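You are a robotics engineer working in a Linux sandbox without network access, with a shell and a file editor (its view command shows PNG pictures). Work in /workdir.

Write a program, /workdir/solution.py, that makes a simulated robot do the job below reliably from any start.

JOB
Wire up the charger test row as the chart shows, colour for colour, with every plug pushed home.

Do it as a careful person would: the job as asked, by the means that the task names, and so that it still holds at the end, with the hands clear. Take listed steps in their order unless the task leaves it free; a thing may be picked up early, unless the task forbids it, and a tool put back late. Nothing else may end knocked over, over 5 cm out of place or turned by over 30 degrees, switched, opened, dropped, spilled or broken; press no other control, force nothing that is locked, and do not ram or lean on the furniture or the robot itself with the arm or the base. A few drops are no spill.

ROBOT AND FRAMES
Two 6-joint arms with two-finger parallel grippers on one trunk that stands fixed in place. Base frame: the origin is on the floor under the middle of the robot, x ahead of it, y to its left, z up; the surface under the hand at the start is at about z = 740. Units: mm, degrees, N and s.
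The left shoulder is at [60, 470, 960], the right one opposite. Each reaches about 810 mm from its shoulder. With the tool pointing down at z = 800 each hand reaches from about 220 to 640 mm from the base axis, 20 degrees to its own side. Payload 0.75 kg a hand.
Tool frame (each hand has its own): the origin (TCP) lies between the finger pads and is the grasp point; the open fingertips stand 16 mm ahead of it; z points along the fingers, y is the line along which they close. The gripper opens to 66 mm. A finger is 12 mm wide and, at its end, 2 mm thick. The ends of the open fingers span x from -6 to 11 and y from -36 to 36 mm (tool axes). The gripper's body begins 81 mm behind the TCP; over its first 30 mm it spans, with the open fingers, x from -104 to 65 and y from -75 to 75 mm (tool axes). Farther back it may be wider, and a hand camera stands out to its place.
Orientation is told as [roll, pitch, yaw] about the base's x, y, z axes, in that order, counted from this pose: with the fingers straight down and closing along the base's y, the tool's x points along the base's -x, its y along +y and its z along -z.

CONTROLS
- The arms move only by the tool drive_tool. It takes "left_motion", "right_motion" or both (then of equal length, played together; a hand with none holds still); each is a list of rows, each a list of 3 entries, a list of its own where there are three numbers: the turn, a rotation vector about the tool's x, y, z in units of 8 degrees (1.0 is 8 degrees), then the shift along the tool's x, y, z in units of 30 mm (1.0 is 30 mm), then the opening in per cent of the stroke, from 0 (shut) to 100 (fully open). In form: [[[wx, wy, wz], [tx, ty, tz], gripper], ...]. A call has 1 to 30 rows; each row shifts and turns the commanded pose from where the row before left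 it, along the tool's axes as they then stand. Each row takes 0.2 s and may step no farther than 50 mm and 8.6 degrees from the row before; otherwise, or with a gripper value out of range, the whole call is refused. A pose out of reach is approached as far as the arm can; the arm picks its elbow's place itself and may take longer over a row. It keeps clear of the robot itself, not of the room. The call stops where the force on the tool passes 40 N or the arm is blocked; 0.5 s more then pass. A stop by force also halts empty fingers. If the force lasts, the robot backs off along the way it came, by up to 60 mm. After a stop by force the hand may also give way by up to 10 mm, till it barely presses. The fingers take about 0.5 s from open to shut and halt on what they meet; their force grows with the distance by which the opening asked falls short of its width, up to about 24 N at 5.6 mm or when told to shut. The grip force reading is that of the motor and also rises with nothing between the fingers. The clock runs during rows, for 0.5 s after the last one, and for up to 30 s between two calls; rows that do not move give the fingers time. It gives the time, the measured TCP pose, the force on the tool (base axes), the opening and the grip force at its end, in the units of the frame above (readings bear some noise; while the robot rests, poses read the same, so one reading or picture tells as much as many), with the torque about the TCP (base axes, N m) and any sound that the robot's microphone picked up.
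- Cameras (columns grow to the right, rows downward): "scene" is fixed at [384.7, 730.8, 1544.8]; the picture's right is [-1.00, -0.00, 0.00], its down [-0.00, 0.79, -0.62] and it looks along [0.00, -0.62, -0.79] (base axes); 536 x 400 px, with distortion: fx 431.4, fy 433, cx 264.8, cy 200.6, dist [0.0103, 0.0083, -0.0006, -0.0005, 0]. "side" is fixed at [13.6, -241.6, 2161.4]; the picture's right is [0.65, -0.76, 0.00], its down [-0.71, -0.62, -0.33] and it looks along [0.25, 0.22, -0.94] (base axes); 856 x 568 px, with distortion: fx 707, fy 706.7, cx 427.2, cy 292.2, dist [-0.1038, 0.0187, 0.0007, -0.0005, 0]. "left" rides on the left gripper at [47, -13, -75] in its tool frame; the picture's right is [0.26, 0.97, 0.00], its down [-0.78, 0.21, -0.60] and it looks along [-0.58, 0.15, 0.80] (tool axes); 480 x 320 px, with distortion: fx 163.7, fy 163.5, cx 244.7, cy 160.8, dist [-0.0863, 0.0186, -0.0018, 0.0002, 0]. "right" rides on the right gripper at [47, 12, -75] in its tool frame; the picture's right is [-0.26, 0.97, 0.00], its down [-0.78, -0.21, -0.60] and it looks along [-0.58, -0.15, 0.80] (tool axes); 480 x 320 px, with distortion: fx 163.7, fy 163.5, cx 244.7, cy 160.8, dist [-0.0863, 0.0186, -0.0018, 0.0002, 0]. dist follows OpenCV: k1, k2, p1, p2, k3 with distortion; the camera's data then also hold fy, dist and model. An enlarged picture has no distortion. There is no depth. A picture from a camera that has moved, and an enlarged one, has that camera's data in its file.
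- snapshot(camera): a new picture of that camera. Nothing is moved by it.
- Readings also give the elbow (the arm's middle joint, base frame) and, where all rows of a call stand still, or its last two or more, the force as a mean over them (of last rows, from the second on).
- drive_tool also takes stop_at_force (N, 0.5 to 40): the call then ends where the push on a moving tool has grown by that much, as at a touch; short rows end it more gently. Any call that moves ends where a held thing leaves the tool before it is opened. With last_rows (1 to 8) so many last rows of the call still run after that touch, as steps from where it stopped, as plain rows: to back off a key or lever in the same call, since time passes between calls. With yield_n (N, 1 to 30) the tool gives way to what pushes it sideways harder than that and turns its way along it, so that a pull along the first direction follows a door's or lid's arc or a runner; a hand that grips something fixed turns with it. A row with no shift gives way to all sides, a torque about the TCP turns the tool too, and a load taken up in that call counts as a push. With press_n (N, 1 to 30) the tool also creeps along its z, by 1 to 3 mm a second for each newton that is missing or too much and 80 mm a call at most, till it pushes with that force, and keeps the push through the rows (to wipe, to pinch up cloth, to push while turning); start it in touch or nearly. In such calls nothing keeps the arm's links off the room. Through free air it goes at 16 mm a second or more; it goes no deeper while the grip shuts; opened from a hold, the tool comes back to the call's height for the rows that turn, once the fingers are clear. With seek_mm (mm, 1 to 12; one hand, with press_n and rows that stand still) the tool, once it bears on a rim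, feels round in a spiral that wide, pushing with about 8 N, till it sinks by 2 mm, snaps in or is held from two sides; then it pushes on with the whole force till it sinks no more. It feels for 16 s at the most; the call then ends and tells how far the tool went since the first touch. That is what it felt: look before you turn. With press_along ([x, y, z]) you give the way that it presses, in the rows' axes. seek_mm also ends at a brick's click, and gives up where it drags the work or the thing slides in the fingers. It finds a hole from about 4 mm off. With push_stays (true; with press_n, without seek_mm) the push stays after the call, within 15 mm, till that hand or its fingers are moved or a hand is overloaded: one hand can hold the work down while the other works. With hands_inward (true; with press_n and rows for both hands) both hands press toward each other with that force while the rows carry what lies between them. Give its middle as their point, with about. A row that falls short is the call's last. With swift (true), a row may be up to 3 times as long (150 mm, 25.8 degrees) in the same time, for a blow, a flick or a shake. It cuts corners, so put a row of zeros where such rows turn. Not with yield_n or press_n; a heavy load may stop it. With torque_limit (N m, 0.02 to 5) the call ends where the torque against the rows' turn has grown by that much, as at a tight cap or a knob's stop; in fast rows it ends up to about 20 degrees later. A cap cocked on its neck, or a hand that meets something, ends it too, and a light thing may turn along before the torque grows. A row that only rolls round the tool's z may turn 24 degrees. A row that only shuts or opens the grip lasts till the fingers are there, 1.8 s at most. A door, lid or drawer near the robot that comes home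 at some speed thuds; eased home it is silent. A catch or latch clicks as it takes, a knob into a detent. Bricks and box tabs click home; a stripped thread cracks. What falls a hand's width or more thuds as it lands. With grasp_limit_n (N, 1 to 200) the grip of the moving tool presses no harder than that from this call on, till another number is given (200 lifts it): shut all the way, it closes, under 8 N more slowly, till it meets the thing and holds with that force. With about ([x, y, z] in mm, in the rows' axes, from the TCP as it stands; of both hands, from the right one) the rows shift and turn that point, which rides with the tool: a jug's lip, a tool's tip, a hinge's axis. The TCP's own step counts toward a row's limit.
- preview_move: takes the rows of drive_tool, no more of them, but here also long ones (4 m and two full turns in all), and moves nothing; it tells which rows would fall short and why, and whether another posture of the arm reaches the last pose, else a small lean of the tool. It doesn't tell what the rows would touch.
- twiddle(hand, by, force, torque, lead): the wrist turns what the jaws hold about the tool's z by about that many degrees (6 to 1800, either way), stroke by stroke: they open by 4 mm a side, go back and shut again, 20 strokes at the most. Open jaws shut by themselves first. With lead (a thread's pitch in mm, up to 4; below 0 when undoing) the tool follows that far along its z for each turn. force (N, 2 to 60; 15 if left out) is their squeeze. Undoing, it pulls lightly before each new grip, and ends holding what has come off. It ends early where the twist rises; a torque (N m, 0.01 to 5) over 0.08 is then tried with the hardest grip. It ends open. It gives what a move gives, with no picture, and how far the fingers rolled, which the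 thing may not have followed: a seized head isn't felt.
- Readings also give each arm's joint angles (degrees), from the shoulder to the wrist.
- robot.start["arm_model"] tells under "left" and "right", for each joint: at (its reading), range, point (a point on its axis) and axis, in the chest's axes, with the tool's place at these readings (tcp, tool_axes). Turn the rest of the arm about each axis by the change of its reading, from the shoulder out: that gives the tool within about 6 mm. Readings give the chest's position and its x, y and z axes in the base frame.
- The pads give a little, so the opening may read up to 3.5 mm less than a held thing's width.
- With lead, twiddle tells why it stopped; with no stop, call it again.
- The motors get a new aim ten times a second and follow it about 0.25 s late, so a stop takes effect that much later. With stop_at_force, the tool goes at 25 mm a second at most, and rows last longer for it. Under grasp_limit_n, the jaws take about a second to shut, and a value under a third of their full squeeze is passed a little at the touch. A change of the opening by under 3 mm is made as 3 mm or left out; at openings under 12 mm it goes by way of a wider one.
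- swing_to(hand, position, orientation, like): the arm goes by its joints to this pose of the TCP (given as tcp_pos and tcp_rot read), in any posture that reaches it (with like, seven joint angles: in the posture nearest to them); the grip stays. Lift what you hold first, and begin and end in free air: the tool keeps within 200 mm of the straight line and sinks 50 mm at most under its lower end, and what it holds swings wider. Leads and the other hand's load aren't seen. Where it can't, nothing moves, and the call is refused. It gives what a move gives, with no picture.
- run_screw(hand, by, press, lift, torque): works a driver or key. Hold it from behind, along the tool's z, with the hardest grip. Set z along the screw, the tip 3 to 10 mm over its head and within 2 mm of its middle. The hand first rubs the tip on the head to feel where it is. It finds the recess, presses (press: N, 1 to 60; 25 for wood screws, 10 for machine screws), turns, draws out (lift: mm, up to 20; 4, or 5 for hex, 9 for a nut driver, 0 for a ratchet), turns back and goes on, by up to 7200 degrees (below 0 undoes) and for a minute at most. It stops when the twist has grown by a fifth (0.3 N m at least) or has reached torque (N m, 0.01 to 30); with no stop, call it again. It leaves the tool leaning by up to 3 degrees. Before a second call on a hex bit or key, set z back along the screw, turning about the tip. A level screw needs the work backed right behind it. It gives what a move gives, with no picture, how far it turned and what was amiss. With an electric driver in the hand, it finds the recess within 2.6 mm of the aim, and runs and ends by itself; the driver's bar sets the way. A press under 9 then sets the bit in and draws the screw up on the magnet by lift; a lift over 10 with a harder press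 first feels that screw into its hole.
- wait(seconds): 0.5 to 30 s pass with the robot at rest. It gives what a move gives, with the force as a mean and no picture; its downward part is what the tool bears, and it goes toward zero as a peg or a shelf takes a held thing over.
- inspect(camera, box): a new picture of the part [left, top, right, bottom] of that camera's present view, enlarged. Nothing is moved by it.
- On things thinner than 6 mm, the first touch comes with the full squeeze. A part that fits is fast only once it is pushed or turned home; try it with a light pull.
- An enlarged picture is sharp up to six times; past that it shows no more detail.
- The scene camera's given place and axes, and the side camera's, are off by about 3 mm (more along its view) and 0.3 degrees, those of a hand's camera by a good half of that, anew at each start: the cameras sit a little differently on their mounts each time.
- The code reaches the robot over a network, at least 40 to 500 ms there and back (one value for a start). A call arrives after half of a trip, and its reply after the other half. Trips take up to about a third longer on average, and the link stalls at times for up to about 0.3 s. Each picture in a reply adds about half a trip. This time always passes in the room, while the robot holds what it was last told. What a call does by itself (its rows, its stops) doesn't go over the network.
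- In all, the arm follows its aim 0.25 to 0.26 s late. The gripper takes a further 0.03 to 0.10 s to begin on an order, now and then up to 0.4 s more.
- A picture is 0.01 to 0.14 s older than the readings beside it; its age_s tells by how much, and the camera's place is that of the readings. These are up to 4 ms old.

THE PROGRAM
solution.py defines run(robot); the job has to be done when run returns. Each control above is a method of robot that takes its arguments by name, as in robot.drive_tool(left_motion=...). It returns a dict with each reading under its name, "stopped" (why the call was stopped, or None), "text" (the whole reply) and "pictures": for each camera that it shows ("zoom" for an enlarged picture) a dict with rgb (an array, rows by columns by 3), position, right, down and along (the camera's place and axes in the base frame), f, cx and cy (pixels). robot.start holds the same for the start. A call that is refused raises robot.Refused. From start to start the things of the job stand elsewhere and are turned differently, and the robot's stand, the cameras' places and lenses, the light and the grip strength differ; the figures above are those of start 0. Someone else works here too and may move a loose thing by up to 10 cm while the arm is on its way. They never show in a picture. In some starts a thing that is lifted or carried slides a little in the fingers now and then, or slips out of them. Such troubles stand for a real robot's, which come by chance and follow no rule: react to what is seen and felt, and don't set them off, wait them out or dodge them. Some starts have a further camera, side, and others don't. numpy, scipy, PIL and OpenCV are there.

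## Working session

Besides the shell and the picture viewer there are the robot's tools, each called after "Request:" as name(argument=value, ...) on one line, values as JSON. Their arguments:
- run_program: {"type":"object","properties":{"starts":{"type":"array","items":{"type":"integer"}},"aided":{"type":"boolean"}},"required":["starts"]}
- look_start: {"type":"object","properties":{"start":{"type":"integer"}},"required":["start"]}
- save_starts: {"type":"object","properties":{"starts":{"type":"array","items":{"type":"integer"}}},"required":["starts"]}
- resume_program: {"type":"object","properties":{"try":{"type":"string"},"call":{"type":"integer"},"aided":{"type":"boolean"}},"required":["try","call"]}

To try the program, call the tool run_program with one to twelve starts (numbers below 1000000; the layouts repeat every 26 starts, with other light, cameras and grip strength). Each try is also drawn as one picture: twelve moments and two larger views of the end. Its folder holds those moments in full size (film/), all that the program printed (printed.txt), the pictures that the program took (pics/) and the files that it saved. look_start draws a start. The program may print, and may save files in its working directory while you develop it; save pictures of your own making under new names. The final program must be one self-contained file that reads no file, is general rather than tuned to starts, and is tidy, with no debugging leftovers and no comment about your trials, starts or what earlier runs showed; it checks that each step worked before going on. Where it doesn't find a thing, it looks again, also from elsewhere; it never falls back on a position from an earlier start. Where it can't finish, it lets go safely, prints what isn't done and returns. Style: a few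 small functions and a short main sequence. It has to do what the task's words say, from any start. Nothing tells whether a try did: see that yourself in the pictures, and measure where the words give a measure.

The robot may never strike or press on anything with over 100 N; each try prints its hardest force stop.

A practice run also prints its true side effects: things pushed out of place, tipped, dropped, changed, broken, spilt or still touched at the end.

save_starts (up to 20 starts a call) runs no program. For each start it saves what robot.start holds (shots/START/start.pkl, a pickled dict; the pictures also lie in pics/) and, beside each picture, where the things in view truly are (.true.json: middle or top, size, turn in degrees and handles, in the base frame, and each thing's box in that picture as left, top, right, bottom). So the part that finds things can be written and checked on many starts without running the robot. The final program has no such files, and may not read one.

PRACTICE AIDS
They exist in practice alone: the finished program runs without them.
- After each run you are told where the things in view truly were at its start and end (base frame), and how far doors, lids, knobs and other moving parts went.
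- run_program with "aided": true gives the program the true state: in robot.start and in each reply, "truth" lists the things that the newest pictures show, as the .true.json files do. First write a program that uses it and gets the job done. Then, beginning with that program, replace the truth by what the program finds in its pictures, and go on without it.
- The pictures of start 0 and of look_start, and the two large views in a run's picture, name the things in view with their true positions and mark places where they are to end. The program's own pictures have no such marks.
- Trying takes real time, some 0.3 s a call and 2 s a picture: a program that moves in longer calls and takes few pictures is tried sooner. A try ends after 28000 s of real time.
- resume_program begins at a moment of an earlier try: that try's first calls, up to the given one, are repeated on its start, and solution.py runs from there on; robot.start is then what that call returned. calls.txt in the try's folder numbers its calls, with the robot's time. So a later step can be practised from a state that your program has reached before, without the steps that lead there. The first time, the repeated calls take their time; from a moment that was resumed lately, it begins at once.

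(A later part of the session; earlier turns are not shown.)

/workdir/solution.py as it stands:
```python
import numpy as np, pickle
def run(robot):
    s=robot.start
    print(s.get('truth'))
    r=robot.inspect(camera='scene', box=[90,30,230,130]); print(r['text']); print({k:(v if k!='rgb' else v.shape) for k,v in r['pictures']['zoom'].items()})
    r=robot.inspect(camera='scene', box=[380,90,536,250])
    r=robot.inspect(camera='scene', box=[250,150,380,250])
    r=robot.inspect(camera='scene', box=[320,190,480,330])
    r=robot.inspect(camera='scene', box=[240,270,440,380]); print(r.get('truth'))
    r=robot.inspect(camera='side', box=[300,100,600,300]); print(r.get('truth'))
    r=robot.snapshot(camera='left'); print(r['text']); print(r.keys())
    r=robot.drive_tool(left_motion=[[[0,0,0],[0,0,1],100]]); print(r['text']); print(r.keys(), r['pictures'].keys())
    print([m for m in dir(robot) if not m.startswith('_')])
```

Request:
run_program(starts=[3], aided=true)

```text
start 3: the program ran to its end; ended at 2 s after 8 calls; force stops 0; side effects: none; picture: runs/003_start3/film.png
truly, at the start (base frame, mm): red lead middle [480.0, 178.0, 743.0]; red plug middle [458.0, 340.0, 746.0], turned 8.0 degrees; red plug middle [501.0, 17.0, 746.0], turned -172.0 degrees; yellow lead middle [353.0, -262.0, 743.0]; yellow plug middle [364.0, -94.0, 746.0], turned -4.0 degrees; yellow plug middle [343.0, -430.0, 746.0], turned 176.0 degrees; green lead middle [336.0, -100.0, 743.0]; green plug middle [367.0, 212.0, 746.0], turned -5.0 degrees; green plug middle [303.0, -412.0, 746.0], turned 175.0 degrees; black lead middle [432.0, -47.0, 743.0]; black plug middle [415.0, 151.0, 746.0], turned 6.0 degrees; black plug middle [452.0, -244.0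, 746.0], turned -172.0 degrees; blue lead middle [340.0, 11.0, 745.0]; blue plug middle [354.0, 324.0, 746.0], turned -3.0 degrees; blue plug middle [319.0, -302.0, 750.0], turned 174.0 degrees; white lead middle [391.0, 166.0, 743.0]
truly, at the end (base frame, mm): red lead middle [480.0, 178.0, 743.0]; red plug middle [458.0, 340.0, 746.0], turned 8.0 degrees; red plug middle [501.0, 17.0, 746.0], turned -172.0 degrees; yellow lead middle [353.0, -262.0, 743.0]; yellow plug middle [364.0, -94.0, 746.0], turned -4.0 degrees; yellow plug middle [343.0, -430.0, 746.0], turned 176.0 degrees; green lead middle [336.0, -100.0, 743.0]; green plug middle [367.0, 212.0, 746.0], turned -5.0 degrees; green plug middle [303.0, -412.0, 746.0], turned 175.0 degrees; black lead middle [432.0, -47.0, 743.0]; black plug middle [415.0, 151.0, 746.0], turned 6.0 degrees; black plug middle [452.0, -244.0, 746.0], turned -172.0 degrees; blue lead middle [340.0, 11.0, 745.0]; blue plug middle [354.0, 324.0, 746.0], turned -3.0 degrees; blue plug middle [319.0, -302.0, 750.0], turned 174.0 degrees; white lead middle [391.0, 166.0, 743.0]
_top_z': [740.0, 752.0]}, {'name': 'green plug', 'centre': [303.0, -412.0, 746.0], 'size': [12.0, 12.0, 46.0], 'yaw': 175.0, 'tilt': 90, 'foot_top_z': [740.0, 752.0]}, {'name': 'black lead', 'centre': [432.0, -47.0, 743.0], 'corners': [[417.0, 130.0, 746.0], [449.0, -223.0, 746.0], [449.0, -223.0, 746.0], [417.0, 130.0, 746.0]], 'top_z': 746.0}, {'name': 'black plug', 'centre': [415.0, 151.0, 746.0], 'size': [12.0, 12.0, 46.0], 'yaw': 6.0, 'tilt': 90, 'foot_top_z': [740.0, 752.0]}, {'name': 'black plug', 'centre': [452.0, -244.0, 746.0], 'size': [12.0, 12.0, 46.0], 'yaw': -172.0, 'tilt': 90, 'foot_top_z': [740.0, 752.0]}, {'name': 'blue lead', 'centre':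 [340.0, 11.0, 745.0], 'corners': [[321.0, -282.0, 750.0], [321.0, -282.0, 750.0], [353.0, 304.0, 746.0], [353.0, 304.0, 746.0]], 'top_z': 750.0}, {'name': 'blue plug', 'centre': [354.0, 324.0, 746.0], 'size': [18.0, 12.0, 45.0], 'yaw': -3.0, 'tilt': 90, 'foot_top_z': [740.0, 752.0]}, {'name': 'blue plug', 'centre': [319.0, -302.0, 750.0], 'size': [18.0, 12.0, 45.0], 'yaw': 174.0, 'tilt': 90, 'foot_top_z': [744.0, 756.0]}, {'name': 'white lead', 'centre': [391.0, 166.0, 743.0], 'corners': [[383.0, 19.0, 746.0], [383.0, 19.0, 746.0], [404.0, 312.0, 746.0], [404.0, 312.0, 746.0]], 'top_z': 746.0}]
taken
dict_keys(['stopped', 'text', 'taken', 'truth', 'pictures'])
time: 1.9
left_tcp_pos: [286.4, 47.6, 1014.3]
left_tcp_rot: [1.1, 0.8, 0.0]
left_ft_force: [8.3, -15.7, 4.7]
left_moment: [0.23, 0.03, 0.04]
left_opening: 65.9
left_grip_force: 0.1
left_joint angles: [61.7, 25.8, 0.0, 62.3, 0.2, 93.2, 61.7]
left_elbow: [146.8, 308.1, 1204.2]
right_tcp_pos: [314.2, -164.8, 1059.0]
right_tcp_rot: [-0.6, 0.2, 0.0]
right_ft_force: [0.4, -0.5, 0.1]
right_moment: [0.12, 0.01, 0.01]
right_opening: 65.9
right_grip_force: 0.0
right_joint angles: [50.3, 7.8, 0.0, 80.3, -0.2, 92.6, 50.2]
right_elbow: [124.0, -392.9, 1249.0]
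left joints allow a turn about the tool's z of: [230.0, -110.0]
chest position: [0.1, -0.1, 960.2]
chest axes: [[1.0, 0.0, 0.0], [0.0, 1.0, 0.0], [0.0, 0.0, 1.0]]
dict_keys(['stopped', 'text', 'time', 'left_tcp_pos', 'left_tcp_rot', 'left_ft_force', 'left_moment', 'left_opening', 'left_grip_force', 'left_joint angles', 'left_elbow', 'right_tcp_pos', 'right_tcp_rot', 'right_ft_force', 'right_moment', 'right_opening', 'right_grip_force', 'right_joint angles', 'right_elbow', "left joints allow a turn about the tool's z of", 'chest position', 'chest axes', 'truth', 'pictures']) dict_keys([])
['Refused', 'start']
```

```bash
cd /workdir; ls -R runs/003_start3; cat runs/003_start3/calls.txt; cut -c1-600 runs/003_start3/printed.txt | head -20; cat runs/003_start3/pics/001*.json
```

```text
runs/003_start3:
calls.txt
film
film.png
pics
printed.txt
solution.py

runs/003_start3/film:
00_0s.png
01_0s.png
02_0s.png
03_0s.png
04_0s.png
05_0s.png
06_2s.png
07_2s.png
08_2s.png
09_2s.png
10_2s.png
11_2s.png

runs/003_start3/pics:
000_left.json
000_left.png
000_right.json
000_right.png
000_scene.json
000_scene.png
000_side.json
000_side.png
001_zoom.json
001_zoom.png
002_zoom.json
002_zoom.png
003_zoom.json
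003_zoom.png
004_zoom.json
004_zoom.png
005_zoom.json
005_zoom.png
006_zoom.json
006_zoom.png
007_left.json
007_left.png
1 0.1 s inspect
2 0.3 s inspect
3 0.4 s inspect
4 0.6 s inspect
5 0.8 s inspect
6 0.9 s inspect
7 1.1 s snapshot
8 1.9 s drive_tool
[{'name': 'red lead', 'centre': [480.0, 178.0, 743.0], 'corners': [[460.0, 319.0, 746.0], [499.0, 37.0, 746.0], [499.0, 37.0, 746.0], [460.0, 319.0, 746.0]], 'top_z': 746.0}, {'name': 'red plug', 'centre': [458.0, 340.0, 746.0], 'size': [12.0, 12.0, 46.0], 'yaw': 8.0, 'tilt': 90, 'foot_top_z': [740.0, 752.0]}, {'name': 'red plug', 'centre': [501.0, 17.0, 746.0], 'size': [12.0, 12.0, 46.0], 'yaw': -172.0, 'tilt': 90, 'foot_top_z': [740.0, 752.0]}, {'name': 'yellow lead', 'centre': [353.0, -262.0, 743.0], 'corners': [[344.0, -409.0, 746.0], [344.0, -409.0, 746.0], [362.0, -115.0, 746.0], [362.0,
3.84 times; it has an f, cx and cy of its own
{'position': array([  -7.3, -898.8, 1139.8]), 'right': array([ 0.8979, -0.4402,  0.    ]), 'down': array([-0.1346, -0.2747, -0.9521]), 'along': array([ 0.4191,  0.8549, -0.3059]), 'f': 1844.0, 'cx': 669.0, 'cy': 657.7, 'age_s': 0.127, 'rgb': (396, 536, 3)}
[{'name': 'red lead', 'centre': [480.0, 178.0, 743.0], 'corners': [[460.0, 319.0, 746.0], [499.0, 37.0, 746.0], [499.0, 37.0, 746.0], [460.0, 319.0, 746.0]], 'top_z': 746.0}, {'name': 'red plug', 'centre': [458.0, 340.0, 746.0], 'size': [12.0, 12.0, 46.0], 'yaw': 8.0, 'tilt': 90, 'foot_top_z': [740.0, 752.0]}, {'name': 'red plug', 'centre': [501.0, 17.0, 746.0], 'size': [12.0, 12.0, 46.0], 'yaw': -172.0, 'tilt': 90, 'foot_top_z': [740.0, 752.0]}, {'name': 'yellow lead', 'centre': [353.0, -262.0, 743.0], 'corners': [[344.0, -409.0, 746.0], [344.0, -409.0, 746.0], [362.0, -115.0, 746.0], [362.0,
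[{'name': 'red lead', 'centre': [480.0, 178.0, 743.0], 'corners': [[460.0, 319.0, 746.0], [499.0, 37.0, 746.0], [499.0, 37.0, 746.0], [460.0, 319.0, 746.0]], 'top_z': 746.0}, {'name': 'red plug', 'centre': [458.0, 340.0, 746.0], 'size': [12.0, 12.0, 46.0], 'yaw': 8.0, 'tilt': 90, 'foot_top_z': [740.0, 752.0]}, {'name': 'red plug', 'centre': [501.0, 17.0, 746.0], 'size': [12.0, 12.0, 46.0], 'yaw': -172.0, 'tilt': 90, 'foot_top_z': [740.0, 752.0]}, {'name': 'yellow lead', 'centre': [353.0, -262.0, 743.0], 'corners': [[344.0, -409.0, 746.0], [344.0, -409.0, 746.0], [362.0, -115.0, 746.0], [362.0,
taken
dict_keys(['stopped', 'text', 'taken', 'truth', 'pictures'])
time: 1.9
left_tcp_pos: [286.4, 47.6, 1014.3]
left_tcp_rot: [1.1, 0.8, 0.0]
left_ft_force: [8.3, -15.7, 4.7]
left_moment: [0.23, 0.03, 0.04]
left_opening: 65.9
left_grip_force: 0.1
left_joint angles: [61.7, 25.8, 0.0, 62.3, 0.2, 93.2, 61.7]
left_elbow: [146.8, 308.1, 1204.2]
right_tcp_pos: [314.2, -164.8, 1059.0]
right_tcp_rot: [-0.6, 0.2, 0.0]
right_ft_force: [0.4, -0.5, 0.1]
right_moment: [0.12, 0.01, 0.01]
{"position": [-7.3, -898.8, 1139.8], "right": [0.8979, -0.4402, 0.0], "down": [-0.1346, -0.2747, -0.9521], "along": [0.4191, 0.8549, -0.3059], "f": 1844.0, "cx": 669.0, "cy": 657.7, "age_s": 0.127}
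```

```bash
cd /workdir; cat > mont.py <<'EOF'
import sys, cv2, numpy as np
def mont(files, out, cols=3, W=536, H=400, label=True):
    ims=[]
    for f in files:
        im=cv2.imread(f) if isinstance(f,str) else f
        k=min(W/im.shape[1],H/im.shape[0])
        im=cv2.resize(im,None,fx=k,fy=k,interpolation=cv2.INTER_AREA if k<1 else cv2.INTER_CUBIC)
        c=np.zeros((H,W,3),np.uint8); c[:min(H,im.shape[0]),:min(W,im.shape[1])]=im[:H,:W]
        if label and isinstance(f,str): cv2.putText(c,f.split('/')[-1][:-4],(4,14),0,0.5,(0,0,255),1)
        ims.append(c)
    while len(ims)%cols: ims.append(np.zeros((H,W,3),np.uint8))
    cv2.imwrite(out,np.vstack([np.hstack(ims[i:i+cols]) for i in range(0,len(ims),cols)]))
if __name__=='__main__':
    out=sys.argv[1]; cols=int(sys.argv[2]); W=int(sys.argv[3]); H=int(sys.argv[4])
    mont(sys.argv[5:],out,cols,W,H)
EOF
python3 mont.py m.png 3 536 400 runs/003_start3/pics/00[1-6]_zoom.png
```

```text
(no output)
```

View /workdir/m.png

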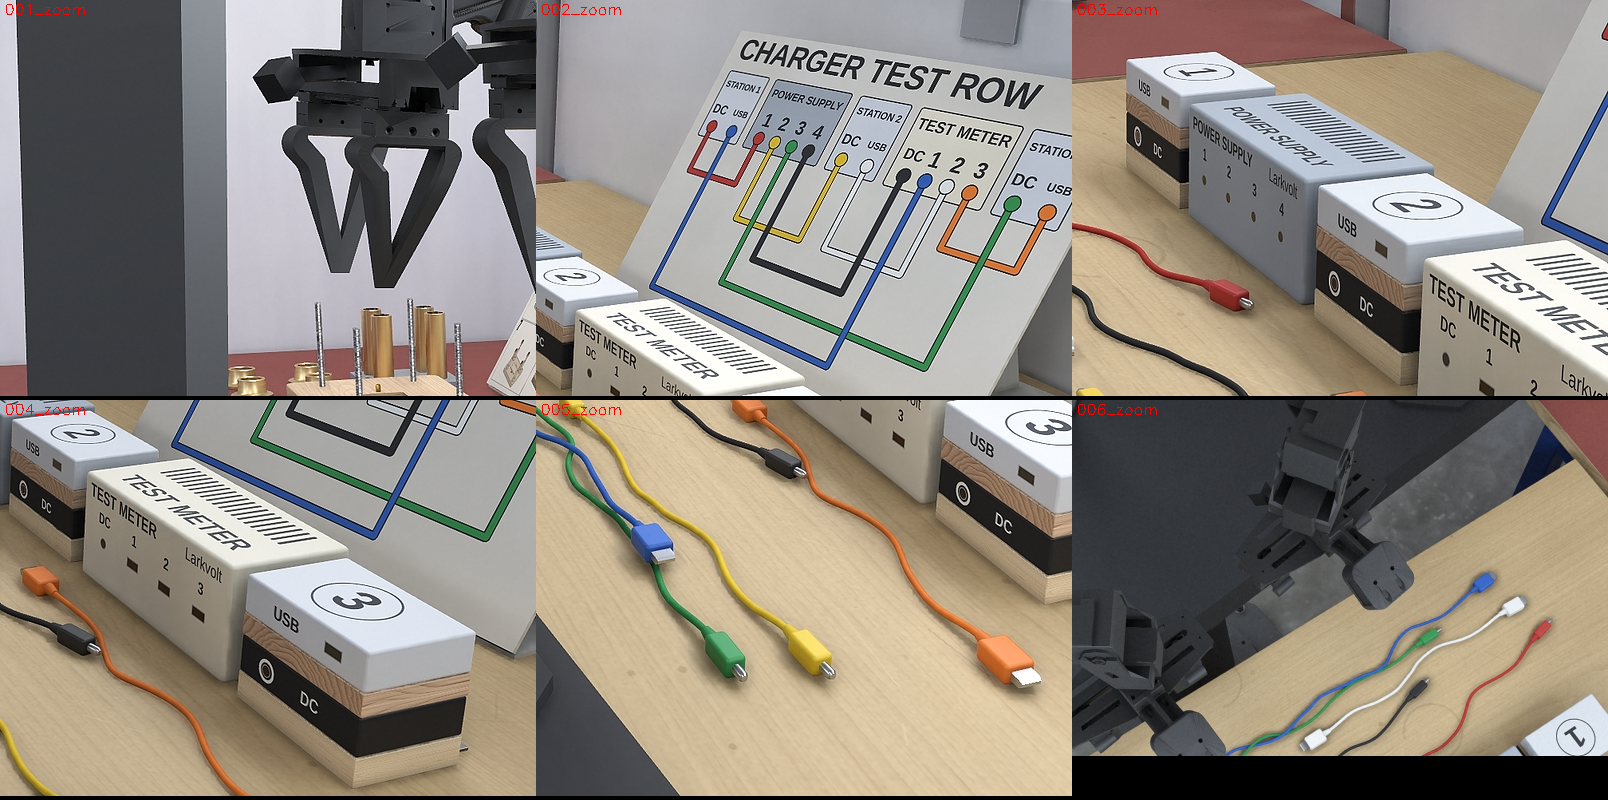

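```bash
cd /workdir; python3 -c "
import json,glob,collections,pickle
c=collections.Counter()
for f in glob.glob('shots/*/pics/*.true.json'):
    for t in json.load(open(f))['things']: c[t['name']]+=1
print(c)
for i in range(26):
    T={}
    for f in glob.glob(f'shots/{i}/pics/*.true.json'):
        for t in json.load(open(f))['things']: T[(t['name'],tuple(t['centre']))]=t
    s=pickle.load(open(f'shots/{i}/start.pkl','rb'))
    print(i, s['left_tcp_pos'], s['right_tcp_pos'], s['arm_model']['left']['point'][1])
    print('   ',' '.join(f\"{t['name'][:3]}{[int(x) for x in t['centre']]}{int(t['yaw'])}\" for t in T.values() if 'plug' in t['name']).replace(', ',','))
"
```

```text
Counter({'red plug': 208, 'yellow plug': 208, 'green plug': 208, 'black plug': 208, 'blue plug': 208, 'red lead': 104, 'yellow lead': 104, 'green lead': 104, 'black lead': 104, 'blue lead': 104, 'white lead': 104})
0 [273.5, 96.2, 1069.8] [270.8, -103.5, 1072.9] [60.0, 470.0, 0.0]
    red[488,375,746]-5 red[459,50,746]175 yel[274,66,746]13 yel[325,-266,746]-176 gre[332,194,746]2 gre[358,-437,746]-178 bla[418,134,746]5 bla[493,-252,746]-157 blu[340,442,746]-7 blu[267,-185,746]173
1 [325.7, 139.3, 1020.5] [260.2, -128.4, 1085.1] [60.0, 470.0, 0.0]
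    red[397,336,746]3 red[384,9,746]176 yel[324,-88,746]-13 yel[288,-423,746]174 gre[281,208,746]-2 gre[256,-423,746]178 bla[361,231,747]6 bla[344,-164,746]179 blu[318,348,746]0 blu[323,-282,746]-180
2 [327.6, 135.5, 1046.9] [318.9, -154.2, 1029.8] [60.0, 470.0, 0.0]
    red[472,345,746]-16 red[386,31,746]169 yel[330,-64,746]-25 yel[190,-369,746]155 gre[419,308,746]-8 gre[334,-318,746]172 bla[360,173,746]-4 bla[334,-224,746]176 blu[282,417,746]-7 blu[212,-210,746]174
3 [285.7, 48.6, 1047.3] [314.0, -164.5, 1059.0] [60.0, 470.0, 0.0]
    red[458,340,746]8 red[501,17,746]-172 yel[364,-94,746]-4 yel[343,-430,746]176 gre[367,212,746]-5 gre[303,-412,746]175 bla[415,151,746]6 bla[452,-244,746]-172 blu[354,324,746]-3 blu[319,-302,750]174
4 [343.2, 89.2, 1042.3] [331.4, -124.0, 984.0] [60.0, 470.0, 0.0]
    red[499,295,746]-7 red[483,-30,746]-176 yel[319,-100,746]6 yel[344,-435,746]179 gre[463,312,746]-13 gre[312,-298,746]178 bla[284,129,746]48 bla[470,-207,746]-174 blu[354,255,746]-11 blu[230,-363,746]169
5 [375.8, 285.0, 1008.2] [345.1, -76.8, 982.8] [60.0, 470.0, 0.0]
    red[527,479,746]-4 red[507,154,746]176 yel[375,-15,746]4 yel[401,-350,746]-176 gre[435,342,746]-19 gre[268,-267,746]166 bla[409,234,746]-4 bla[398,-163,746]179 blu[310,411,746]-8 blu[224,-214,746]172
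6 [283.5, 61.8, 1060.0] [361.2, -211.9, 1038.7] [60.0, 470.0, 0.0]
    red[524,350,746]-10 red[386,65,746]133 yel[458,-65,749]-26 yel[338,-378,746]165 gre[319,268,746]-6 gre[256,-360,746]174 bla[447,119,750]5 bla[429,-276,746]172 blu[263,170,746]-6 blu[198,-457,746]174
7 [315.0, 162.4, 1044.4] [282.5, -66.1, 1044.1] [60.0, 470.0, 0.0]
    red[610,484,746]-29 red[485,183,746]158 yel[479,-97,746]-31 yel[317,-391,746]151 gre[455,333,746]0 gre[307,-268,746]174 bla[440,270,746]-10 bla[400,-124,746]178 blu[319,412,746]5 blu[374,-212,746]-172
8 [284.5, 56.5, 1055.1] [343.9, -238.0, 1064.3] [60.0, 470.0, 0.0]
    red[497,310,746]-8 red[442,-10,746]171 yel[371,-137,746]-7 yel[328,-470,746]173 gre[362,223,746]-9 gre[265,-400,746]171 bla[423,183,749]-6 bla[382,-212,746]174 blu[352,408,746]-6 blu[280,-219,746]172
9 [385.8, 279.5, 1006.9] [345.9, -72.6, 982.5] [60.0, 470.0, 0.0]
    red[481,520,746]-3 red[464,194,746]177 yel[337,15,746]8 yel[371,-319,746]-175 gre[328,372,746]-4 gre[343,-257,746]-179 bla[416,361,746]11 bla[397,-33,746]172 blu[397,552,746]-13 blu[269,-63,746]168
10 [358.0, 274.3, 1013.9] [351.9, -35.7, 982.4] [60.0, 470.0, 0.0]
    red[474,464,746]-12 red[408,144,746]168 yel[315,50,746]-19 yel[186,-261,746]155 gre[409,371,746]-14 gre[256,-241,746]166 bla[360,331,746]-10 bla[328,-60,746]164 blu[298,457,746]-8 blu[209,-167,746]172
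11 [263.4, 121.8, 1078.3] [267.4, -112.3, 1088.8] [60.0, 470.0, 0.0]
    red[519,482,746]-16 red[424,171,747]159 yel[323,-19,746]1 yel[329,-355,746]-179 gre[370,312,746]-11 gre[250,-308,746]169 bla[369,185,746]-3 bla[347,-212,746]177 blu[268,359,746]-8 blu[182,-266,746]172
12 [318.9, 154.9, 1062.0] [328.5, -131.8, 1020.3] [60.0, 470.0, 0.0]
    red[502,381,746]1 red[496,55,746]174 yel[439,-40,746]-3 yel[423,-376,746]177 gre[412,218,746]-6 gre[348,-409,746]174 bla[567,258,746]-14 bla[457,-122,746]161 blu[401,366,746]-3 blu[395,-263,746]-168
13 [338.6, 102.5, 983.0] [442.1, -315.0, 1025.2] [60.0, 470.0, 0.0]
    red[534,347,746]-7 red[493,24,746]173 yel[349,-130,746]-5 yel[322,-465,746]175 gre[376,202,747]-17 gre[261,-418,746]171 bla[435,69,746]-5 bla[398,-327,746]175 blu[428,399,746]-14 blu[263,-201,746]172
14 [359.7, 214.2, 1034.2] [287.9, -33.1, 1052.2] [60.0, 470.0, 0.0]
    red[573,516,746]-13 red[499,198,746]167 yel[411,12,746]-6 yel[433,-323,746]-177 gre[396,357,746]-5 gre[338,-272,746]175 bla[469,341,746]-5 bla[429,-53,746]176 blu[406,511,746]-9 blu[306,-112,746]171
15 [343.5, 86.7, 1014.0] [297.7, -192.5, 1107.5] [60.0, 470.0, 0.0]
    red[433,314,746]-3 red[413,-11,746]177 yel[334,-145,746]-11 yel[262,-466,746]-170 gre[272,197,746]3 gre[301,-432,746]-173 bla[456,59,746]-16 bla[345,-322,746]164 blu[260,398,746]-5 blu[210,-231,746]175
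16 [351.7, 37.2, 982.5] [370.6, -244.6, 1053.0] [60.0, 470.0, 0.0]
    red[526,351,746]-16 red[442,35,746]162 yel[333,-170,746]-1 yel[326,-505,746]175 gre[472,182,746]-15 gre[316,-427,746]173 bla[409,126,746]-8 bla[306,-254,747]148 blu[257,155,746]-1 blu[247,-476,746]179
17 [333.2, 120.3, 1023.5] [365.4, -202.9, 1032.0] [60.0, 470.0, 0.0]
    red[446,360,747]6 red[519,45,746]-153 yel[371,-94,746]-6 yel[343,-429,746]175 gre[363,268,746]1 gre[381,-362,746]-178 bla[517,138,746]-17 bla[397,-241,746]163 blu[310,197,746]-3 blu[276,-433,746]177
18 [336.7, 107.6, 983.8] [333.4, -118.3, 983.4] [60.0, 470.0, 0.0]
    red[453,289,746]-3 red[437,-37,746]177 yel[329,-91,746]14 yel[412,-416,746]-166 gre[308,348,746]1 gre[249,-277,746]175 bla[381,280,746]-6 bla[268,-97,746]156 blu[274,284,746]-5 blu[315,-341,746]-175
19 [283.6, 58.3, 1042.5] [384.4, -239.8, 1045.0] [60.0, 470.0, 0.0]
    red[546,304,746]-16 red[453,-9,746]164 yel[423,-176,746]7 yel[463,-510,746]-173 gre[330,136,746]5 gre[375,-492,746]-176 bla[523,138,746]-16 bla[461,-254,746]174 blu[326,403,746]-5 blu[274,-225,746]175
20 [353.9, 0.7, 981.8] [329.4, -307.4, 1028.4] [60.0, 470.0, 0.0]
    red[532,272,746]-15 red[450,-44,746]165 yel[331,-153,746]4 yel[322,-488,746]172 gre[348,63,746]5 gre[403,-565,746]-175 bla[444,170,746]-9 bla[393,-223,746]179 blu[312,269,746]-4 blu[267,-360,746]176
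21 [302.0, 184.9, 1107.8] [331.0, -125.6, 983.9] [60.0, 470.0, 0.0]
    red[462,434,746]-2 red[450,107,746]175 yel[325,-40,746]-4 yel[304,-376,746]176 gre[265,264,746]-1 gre[249,-367,746]179 bla[446,247,746]-8 bla[404,-148,746]174 blu[247,341,746]-5 blu[192,-287,746]175
22 [367.4, 199.5, 1026.0] [347.6, -65.5, 982.2] [60.0, 470.0, 0.0]
    red[546,443,746]-2 red[537,117,746]178 yel[423,16,747]3 yel[407,-319,746]178 gre[499,418,746]-10 gre[408,-202,747]165 bla[508,227,746]-23 bla[402,-153,748]164 blu[410,501,746]4 blu[460,-124,746]179
23 [344.3, 83.8, 1035.7] [373.8, -272.7, 1051.8] [60.0, 470.0, 0.0]
    red[535,284,746]-8 red[487,-39,746]172 yel[488,-189,746]-19 yel[378,-507,746]161 gre[416,201,746]-9 gre[309,-419,746]170 bla[358,248,746]4 bla[362,-149,746]176 blu[305,387,746]-3 blu[271,-243,746]177
24 [276.3, 87.3, 1062.8] [309.4, -173.4, 1085.1] [60.0, 470.0, 0.0]
    red[513,321,746]-8 red[452,1,746]169 yel[345,-94,746]-1 yel[339,-430,746]179 gre[316,167,747]0 gre[289,-462,746]178 bla[503,110,746]-13 bla[405,-274,746]166 blu[377,380,746]-11 blu[258,-234,746]178
25 [386.4, 160.7, 983.6] [311.9, -167.4, 1070.5] [60.0, 470.0, 0.0]
    red[486,381,746]0 red[430,62,746]160 yel[367,-60,746]0 yel[364,-396,746]179 gre[352,321,746]-3 gre[313,-309,746]177 bla[523,203,746]-7 bla[473,-190,746]172 blu[304,351,746]-7 blu[229,-275,746]173
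```

```bash
cd /workdir; cat > base.py <<'EOF'
import numpy as np, pickle, cv2, time
from scipy.spatial.transform import Rotation as Rot
np.set_printoptions(precision=2, suppress=True, linewidth=200)
R0=np.diag([-1.,1,-1])
def rpy(r,p,y): return Rot.from_euler('xyz',[r,p,y],degrees=True).as_matrix()@R0
def to_rpy(R): return Rot.from_matrix(R@R0).as_euler('xyz',degrees=True)
class Bot:
    def __init__(s,robot):
        s.robot=robot; s.r=robot.start; s.log=[]
        s.cmd={h:s.pose(h) for h in ('left','right')}
        s.grip={h:100 for h in ('left','right')}
    def pose(s,h): return np.array(s.r[h+'_tcp_pos'],float), rpy(*s.r[h+'_tcp_rot'])
    def rows(s,h,p,R,g=None,step=45,ang=8,n=None):
        p0,Ra=s.cmd[h]; p=np.array(p,float)
        w=Rot.from_matrix(Ra.T@R).as_rotvec()
        n=n or max(1,int(np.ceil(max(np.linalg.norm(p-p0)/step,np.degrees(np.linalg.norm(w))/ang))))
        if g is not None: s.grip[h]=g
        out=[]
        for i in range(n):
            Ri=Ra@Rot.from_rotvec(w*i/n).as_matrix()
            out.append([list(np.degrees(w)/n/8), list(Ri.T@(p-p0)/n/30), s.grip[h]])
        s.cmd[h]=(p,R)
        return out
    def move(s,h,p,R,g=None,step=45,ang=8,hold=0,**kw):
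        rows=s.rows(h,p,R,g,step,ang)+[[[0,0,0],[0,0,0],s.grip[h]]]*hold
        for i in range(0,len(rows),30):
            s.r=s.robot.drive_tool(**{h+'_motion':rows[i:i+30]},**kw)
        s.show(h)
    def show(s,h):
        r=s.r
        print(f"t={r['time']} {h} cmd",s.cmd[h][0],to_rpy(s.cmd[h][1]),'got',r[h+'_tcp_pos'],r[h+'_tcp_rot'],'F',r[h+'_ft_force'],'op',r[h+'_opening'],r[h+'_grip_force'],'q',r[h+'_joint angles'],r['stopped'])
    def pic(s,cam,box=None,tag=''):
        r=s.robot.snapshot(camera=cam) if box is None else s.robot.inspect(camera=cam,box=[int(b) for b in box])
        p=list(r['pictures'].values())[0]
        s.log.append(dict(cam=cam,box=box,pic=p,tag=tag,truth=r.get('truth'),r={k:v for k,v in s.r.items() if k!='pictures'}))
        return p
    def save(s): pickle.dump(s.log,open('log.pkl','wb'))
def project(p,X):
    X=np.atleast_2d(X)-p['position']
    z=X@p['along']; x=X@p['right']/z; y=X@p['down']/z
    if 'dist' in p:
        k1,k2,p1,p2,k3=p['dist']; r2=x*x+y*y; g=1+k1*r2+k2*r2*r2
        x,y=x*g+2*p1*x*y+p2*(r2+2*x*x), y*g+p1*(r2+2*y*y)+2*p2*x*y
    return np.c_[p['f']*x+p['cx'],p.get('fy',p['f'])*y+p['cy']]
def around(p,X,zoom=6):
    u,v=project(p,X)[0]; H,W=p['rgb'].shape[:2]; w=W/zoom/2; h=H/zoom/2
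    u=np.clip(u,w,W-w); v=np.clip(v,h,H-h)
    return [u-w,v-h,u+w,v+h]
EOF
cat > e1.py <<'EOF'
def run(robot):
    b=Bot(robot); h='left'; S=robot.start['pictures']
    t0=time.time()
    b.move(h,[488,340,900],rpy(0,0,85))
    b.pic(h)
    for i in range(3): b.move(h,[488,340,900],rpy(0,0,85))
    print('real',time.time()-t0)
    b.move(h,[488,375,820],rpy(0,-20,85),g=50)
    b.pic(h); b.pic(h,[150,60,330,180]); b.pic('scene',around(S['scene'],[488,375,790],4))
    print('real',time.time()-t0)
    for ax in range(3):
        for d in [1,1,1,1,1,1,-1,-1,-1,-1,-1,-1]:
            p=b.cmd[h][0].copy(); p[ax]+=d
            b.move(h,p,b.cmd[h][1])
    print('real',time.time()-t0)
    b.move(h,[440,300,900],rpy(0,-20,0))
    b.pic(h)
    b.move(h,[480,200,830],rpy(0,-20,0))
    b.pic(h); b.pic(h,[120,60,360,220])
    b.move(h,[480,100,830],rpy(0,-20,0))
    b.pic(h); b.pic('scene',around(S['scene'],[470,100,880],2))
    print('real',time.time()-t0)
    b.save()
EOF
cat base.py e1.py > solution.py
```

```text
(no output)
```

Request:
run_program(starts=[0], aided=true)

```text
start 0: the program ran to its end; ended at 41 s after 53 calls; force stops 0; side effects: none; picture: runs/004_start0/film.png
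truly, at the start (base frame, mm): red lead middle [474.0, 213.0, 743.0]; red plug middle [488.0, 375.0, 746.0], turned -5.0 degrees; red plug middle [459.0, 50.0, 746.0], turned 175.0 degrees; yellow lead middle [306.0, -99.0, 743.0]; yellow plug middle [274.0, 66.0, 746.0], turned 13.0 degrees; yellow plug middle [325.0, -266.0, 746.0], turned -176.0 degrees; green lead middle [345.0, -122.0, 742.0]; green plug middle [332.0, 194.0, 746.0], turned 2.0 degrees; green plug middle [358.0, -437.0, 746.0], turned -178.0 degrees; black lead middle [440.0, -62.0, 743.0]; black plug middle [418.0, 134.0, 746.0], turned 5.0 degrees; black plug middle [493.0, -252.0, 746.0], turned -157.0 degrees; blue lead middle [303.0, 128.0, 742.0]; blue plug middle [340.0, 442.0, 746.0], turned -7.0 degrees; blue plug middle [267.0, -185.0, 746.0], turned 173.0 degrees; white lead middle [355.0, 158.0, 744.0]
truly, at the end (base frame, mm): red lead middle [474.0, 213.0, 743.0]; red plug middle [488.0, 375.0, 746.0], turned -5.0 degrees; red plug middle [459.0, 50.0, 746.0], turned 175.0 degrees; yellow lead middle [306.0, -99.0, 743.0]; yellow plug middle [274.0, 66.0, 746.0], turned 13.0 degrees; yellow plug middle [325.0, -266.0, 746.0], turned -176.0 degrees; green lead middle [345.0, -122.0, 742.0]; green plug middle [332.0, 194.0, 746.0], turned 2.0 degrees; green plug middle [358.0, -437.0, 746.0], turned -178.0 degrees; black lead middle [440.0, -62.0, 743.0]; black plug middle [418.0, 134.0, 746.0], turned 5.0 degrees; black plug middle [493.0, -252.0, 746.0], turned -157.0 degrees; blue lead middle [303.0, 128.0, 742.0]; blue plug middle [340.0, 442.0, 746.0], turned -7.0 degrees; blue plug middle [267.0, -185.0, 746.0], turned 173.0 degrees; white lead middle [355.0, 158.0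, 744.0]
 [ -0. -20.  85.] got [485.5, 373.7, 816.7] [0.8, -19.3, 84.9] F [-1.7, 1.1, -1.5] op 33.1 0.1 q [21.0, 32.2, 0.0, 94.0, -20.8, 61.7, 117.2] None
t=27.7 left cmd [488. 375. 823.] [ -0. -20.  85.] got [485.2, 373.9, 816.8] [0.9, -19.4, 84.9] F [-1.1, 1.3, -2.2] op 33.1 0.0 q [21.0, 32.2, 0.0, 94.0, -20.8, 61.9, 117.2] None
t=28.4 left cmd [488. 375. 824.] [ -0. -20.  85.] got [484.7, 374.1, 817.1] [1.1, -19.4, 84.9] F [-3.3, 1.4, -3.2] op 33.1 0.2 q [21.0, 32.2, 0.0, 93.9, -20.8, 62.1, 117.2] None
t=29.3 left cmd [488. 375. 825.] [ -0. -20.  85.] got [484.2, 374.1, 817.3] [1.2, -19.5, 84.9] F [-1.7, 2.0, -3.9] op 33.1 0.1 q [21.0, 32.2, 0.0, 93.9, -20.8, 62.3, 117.2] None
t=30.1 left cmd [488. 375. 826.] [ -0. -20.  85.] got [483.6, 374.3, 817.4] [1.4, -19.6, 84.9] F [-3.6, 1.9, -4.5] op 33.1 0.1 q [21.0, 32.2, 0.0, 93.9, -20.8, 62.5, 117.2] None
t=30.9 left cmd [488. 375. 825.] [ -0. -20.  85.] got [483.7, 374.2, 817.6] [1.3, -19.6, 84.9] F [0.6, 0.0, -3.2] op 33.1 0.0 q [21.0, 32.2, 0.0, 93.9, -20.8, 62.5, 117.2] None
t=31.7 left cmd [488. 375. 824.] [ -0. -20.  85.] got [483.8, 374.1, 817.7] [1.3, -19.5, 84.9] F [0.4, -0.2, -1.1] op 33.1 0.1 q [21.1, 32.1, 0.0, 93.9, -20.8, 62.5, 117.2] None
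t=32.4 left cmd [488. 375. 823.] [ -0. -20.  85.] got [483.9, 374.1, 817.8] [1.3, -19.5, 84.9] F [0.3, -1.0, -0.7] op 33.1 0.0 q [21.1, 32.1, 0.0, 93.8, -20.8, 62.5, 117.2] None
t=33.3 left cmd [488. 375. 822.] [ -0. -20.  85.] got [484.3, 373.9, 818.1] [1.2, -19.5, 84.9] F [0.6, 0.5, 0.5] op 33.1 0.0 q [21.1, 32.1, 0.0, 93.8, -20.8, 62.4, 117.2] None
t=34.1 left cmd [488. 375. 821.] [ -0. -20.  85.] got [484.8, 373.5, 818.1] [1.1, -19.4, 84.9] F [-0.5, 0.4, 1.2] op 33.1 0.0 q [21.1, 32.1, 0.0, 93.8, -20.8, 62.2, 117.2] None
t=34.9 left cmd [488. 375. 820.] [ -0. -20.  85.] got [485.3, 373.3, 818.0] [0.9, -19.3, 84.9] F [0.6, -0.2, 0.6] op 33.1 0.1 q [21.1, 32.1, 0.0, 93.8, -20.8, 62.1, 117.2] None
real 12.917721033096313
t=37.6 left cmd [440. 300. 900.] [  0. -20.   0.] got [439.0, 300.5, 891.5] [0.0, -18.6, 0.4] F [13.1, -6.9, -2.2] op 33.1 0.1 q [28.4, 9.4, 0.0, 114.0, -13.6, 40.9, 37.8] None
t=38.9 left cmd [480. 200. 830.] [  0. -20.   0.] got [476.5, 202.1, 833.3] [-0.8, -19.8, 0.4] F [-10.9, 8.6, 0.9] op 33.1 0.0 q [37.3, 28.2, 0.0, 97.3, -17.9, 39.5, 49.9] None
t=40.3 left cmd [480. 100. 830.] [  0. -20.   0.] got [478.7, 101.6, 833.3] [-0.5, -20.0, 0.0] F [-11.5, 12.6, 0.9] op 33.1 0.1 q [46.3, 39.8, 0.0, 76.2, -18.0, 51.1, 56.0] None
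real 17.09434199333191
```

```bash
cd /workdir; ls runs/004_start0 runs/004_start0/pics; cut -c1-200 runs/004_start0/printed.txt | head -34; python3 mont.py m.png 3 536 400 runs/004_start0/pics/00[1-9]*.png
```

```text
runs/004_start0:
calls.txt
film
film.png
log.pkl
pics
printed.txt
solution.py

runs/004_start0/pics:
000_left.json
000_left.png
000_right.json
000_right.png
000_scene.json
000_scene.png
000_side.json
000_side.png
002_left.json
002_left.png
008_left.json
008_left.png
009_zoom.json
009_zoom.png
010_zoom.json
010_zoom.png
054_left.json
054_left.png
056_left.json
056_left.png
057_zoom.json
057_zoom.png
059_left.json
059_left.png
060_zoom.json
060_zoom.png
t=2.8 left cmd [488. 340. 900.] [ 0.  0. 85.] got [482.8, 338.4, 902.0] [0.4, 0.7, 84.4] F [-13.0, 4.3, -0.5] op 65.9 0.1 q [16.9, 21.8, 0.0, 90.7, 0.9, 67.8, 100.9] None
t=3.7 left cmd [488. 340. 900.] [ 0.  0. 85.] got [483.6, 338.6, 901.7] [0.4, 0.8, 84.6] F [-13.2, 3.2, 0.8] op 65.9 0.0 q [16.8, 21.9, 0.0, 90.6, 0.9, 67.8, 101.0] None
t=4.4 left cmd [488. 340. 900.] [ 0.  0. 85.] got [483.9, 338.5, 901.8] [0.4, 0.8, 84.6] F [-12.5, 3.4, 1.6] op 65.9 0.1 q [16.8, 21.9, 0.0, 90.5, 0.9, 67.7, 101.0] None
t=5.2 left cmd [488. 340. 900.] [ 0.  0. 85.] got [484.1, 338.5, 901.9] [0.3, 0.8, 84.6] F [-11.9, 2.5, 0.0] op 65.9 0.0 q [16.8, 21.9, 0.0, 90.5, 0.9, 67.7, 101.0] None
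real 1.954017162322998
t=6.4 left cmd [488. 375. 820.] [ -0. -20.  85.] got [488.9, 371.3, 825.5] [-0.2, -18.5, 85.5] F [3.1, -1.2, 5.6] op 33.1 0.0 q [20.9, 31.2, 0.0, 93.5, -20.2, 62.0, 116.9] None
real 3.444310426712036
t=7.5 left cmd [489. 375. 820.] [ -0. -20.  85.] got [488.6, 371.8, 822.9] [0.0, -19.0, 85.2] F [-5.2, 2.5, 4.0] op 33.1 0.1 q [21.0, 31.6, 0.0, 93.5, -20.7, 62.0, 117.1] None
t=8.2 left cmd [490. 375. 820.] [ -0. -20.  85.] got [488.6, 371.9, 822.1] [0.1, -19.0, 85.2] F [-8.6, 3.0, 3.1] op 33.1 0.0 q [21.0, 31.7, 0.0, 93.5, -20.7, 62.0, 117.1] None
t=9.0 left cmd [491. 375. 820.] [ -0. -20.  85.] got [488.6, 371.9, 821.6] [0.1, -19.0, 85.2] F [-13.0, 5.5, 1.2] op 33.1 0.1 q [21.0, 31.8, 0.0, 93.5, -20.7, 62.0, 117.1] None
t=9.8 left cmd [492. 375. 820.] [ -0. -20.  85.] got [489.1, 372.0, 820.9] [0.1, -19.1, 85.2] F [-14.2, 6.0, 2.1] op 33.1 0.0 q [21.0, 32.0, 0.0, 93.3, -20.7, 62.0, 117.1] None
t=10.6 left cmd [493. 375. 820.] [ -0. -20.  85.] got [490.2, 371.8, 821.1] [0.1, -19.1, 85.2] F [-14.1, 5.8, 1.3] op 33.1 0.0 q [21.0, 32.1, 0.0, 92.9, -20.7, 62.1, 117.0] None
t=11.3 left cmd [494. 375. 820.] [ -0. -20.  85.] got [490.6, 371.8, 821.2] [0.1, -19.1, 85.1] F [-15.1, 5.2, 1.3] op 33.1 0.0 q [21.0, 32.2, 0.0, 92.8, -20.7, 62.2, 117.0] None
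t=12.1 left cmd [493. 375. 820.] [ -0. -20.  85.] got [491.0, 371.7, 821.2] [0.1, -19.1, 85.2] F [-10.0, 4.4, 1.5] op 33.1 0.0 q [21.0, 32.2, 0.0, 92.8, -20.7, 62.2, 117.0] None
t=12.9 left cmd [492. 375. 820.] [ -0. -20.  85.] got [491.0, 371.8, 821.2] [0.1, -19.1, 85.2] F [-5.1, 1.5, 0.9] op 33.1 0.1 q [21.0, 32.2, 0.0, 92.8, -20.7, 62.2, 117.0] None
t=13.7 left cmd [491. 375. 820.] [ -0. -20.  85.] got [490.9, 371.8, 821.1] [0.1, -19.1, 85.2] F [2.2, -1.3, 1.7] op 33.1 0.0 q [21.0, 32.2, 0.0, 92.8, -20.7, 62.2, 117.0] None
t=14.5 left cmd [490. 375. 820.] [ -0. -20.  85.] got [490.0, 372.3, 820.5] [0.3, -19.1, 85.1] F [5.7, -1.8, 2.3] op 33.1 0.2 q [21.0, 32.2, 0.0, 93.0, -20.7, 62.2, 117.0] None
t=15.2 left cmd [489. 375. 820.] [ -0. -20.  85.] got [489.8, 372.3, 820.4] [0.3, -19.1, 85.1] F [5.8, -1.4, 2.8] op 33.1 0.1 q [21.0, 32.2, 0.0, 93.0, -20.7, 62.2, 117.0] None
t=16.0 left cmd [488. 375. 820.] [ -0. -20.  85.] got [487.5, 372.9, 818.4] [0.7, -19.2, 85.1] F [8.1, -2.7, 2.1] op 33.1 0.0 q [21.0, 32.2, 0.0, 93.4, -20.7, 62.1, 117.1] None
t=16.8 left cmd [488. 376. 820.] [ -0. -20.  85.] got [487.0, 373.1, 817.9] [0.7, -19.2, 85.0] F [7.5, -2.9, 1.8] op 33.1 0.1 q [21.0, 32.2, 0.0, 93.5, -20.7, 62.0, 117.1] None
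t=17.6 left cmd [488. 377. 820.] [ -0. -20.  85.] got [486.8, 373.4, 817.8] [0.7, -19.2, 85.0] F [7.4, -3.8, 1.4] op 33.1 0.0 q [21.0, 32.2, 0.0, 93.6, -20.7, 62.0, 117.1] None
t=18.3 left cmd [488. 378. 820.] [ -0. -20.  85.] got [486.2, 373.6, 816.8] [0.8, -19.3, 85.0] F [7.9, -4.6, 1.4] op 33.1 0.0 q [20.9, 32.2, 0.0, 93.8, -20.8, 61.8, 117.1] None
t=19.1 left cmd [488. 379. 820.] [ -0. -20.  85.] got [486.0, 374.6, 816.9] [0.8, -19.3, 85.0] F [7.9, -3.1, 1.4] op 33.1 0.0 q [20.8, 32.2, 0.0, 93.8, -20.8, 61.8, 117.1] None
t=19.9 left cmd [488. 380. 820.] [ -0. -20.  85.] got [486.4, 376.0, 816.5] [0.8, -19.3, 85.1] F [8.9, -3.6, -1.1] op 33.1 0.0 q [20.7, 32.2, 0.0, 93.9, -20.8, 61.7, 117.1] None
t=20.7 left cmd [488. 381. 820.] [ -0. -20.  85.] got [486.3, 376.5, 816.4] [0.8, -19.3, 85.1] F [9.3, -4.0, -1.2] op 33.1 0.1 q [20.6, 32.2, 0.0, 94.0, -20.8, 61.7, 117.0] None
t=21.5 left cmd [488. 380. 820.] [ -0. -20.  85.] got [486.2, 376.9, 816.3] [0.8, -19.3, 85.1] F [6.4, -3.4, -0.4] op 33.1 0.1 q [20.6, 32.2, 0.0, 94.0, -20.8, 61.7, 117.0] None
t=22.2 left cmd [488. 379. 820.] [ -0. -20.  85.] got [486.1, 376.9, 816.3] [0.8, -19.3, 85.1] F [5.2, -1.9, -0.5] op 33.1 0.1 q [20.6, 32.2, 0.0, 94.0, -20.8, 61.6, 117.0] None
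t=23.0 left cmd [488. 378. 820.] [ -0. -20.  85.] got [486.0, 376.7, 816.3] [0.8, -19.3, 85.0] F [2.6, -0.5, -1.4] op 33.1 0.2 q [20.6, 32.2, 0.0, 94.0, -20.8, 61.6, 117.0] None
t=23.8 left cmd [488. 377. 820.] [ -0. -20.  85.] got [486.0, 375.4, 816.3] [0.8, -19.3, 84.9] F [0.3, 0.6, -0.8] op 33.1 0.1 q [20.8, 32.2, 0.0, 94.0, -20.8, 61.6, 117.0] None
t=24.6 left cmd [488. 376. 820.] [ -0. -20.  85.] got [485.5, 374.7, 816.5] [0.8, -19.3, 84.8] F [-1.5, 0.7, -1.0] op 33.1 0.0 q [20.9, 32.2, 0.0, 94.0, -20.8, 61.6, 117.0] None
t=25.3 left cmd [488. 375. 820.] [ -0. -20.  85.] got [485.5, 373.8, 816.5] [0.8, -19.3, 84.8] F [-2.5, 2.0, -0.4] op 33.1 0.2 q [21.0, 32.2, 0.0, 94.0, -20.8, 61.7, 117.2] None
t=26.1 left cmd [488. 375. 821.] [ -0. -20.  85.] got [485.6, 373.7, 816.6] [0.7, -19.3, 84.9] F [-6.5, 1.6, -1.3] op 33.1 0.0 q [21.0, 32.2, 0.0, 94.0, -20.8, 61.7, 117.2] None
t=26.9 left cmd [488. 375. 822.] [ -0. -20.  85.] got [485.5, 373.7, 816.7] [0.8, -19.3, 84.9] F [-1.7, 1.1, -1.5] op 33.1 0.1 q [21.0, 32.2, 0.0, 94.0, -20.8, 61.7, 117.2] None
t=27.7 left cmd [488. 375. 823.] [ -0. -20.  85.] got [485.2, 373.9, 816.8] [0.9, -19.4, 84.9] F [-1.1, 1.3, -2.2] op 33.1 0.0 q [21.0, 32.2, 0.0, 94.0, -20.8, 61.9, 117.2] None
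```

View /workdir/m.png

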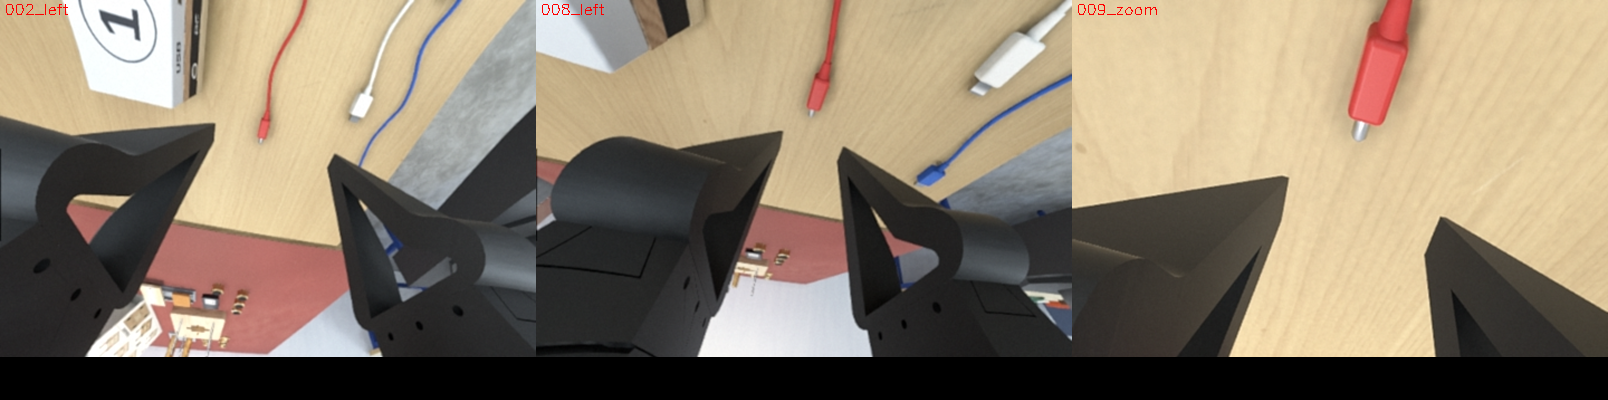

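```bash
cd /workdir; python3 mont.py m.png 3 536 400 runs/004_start0/pics/0[1-9]*.png
```

```text
(no output)
```

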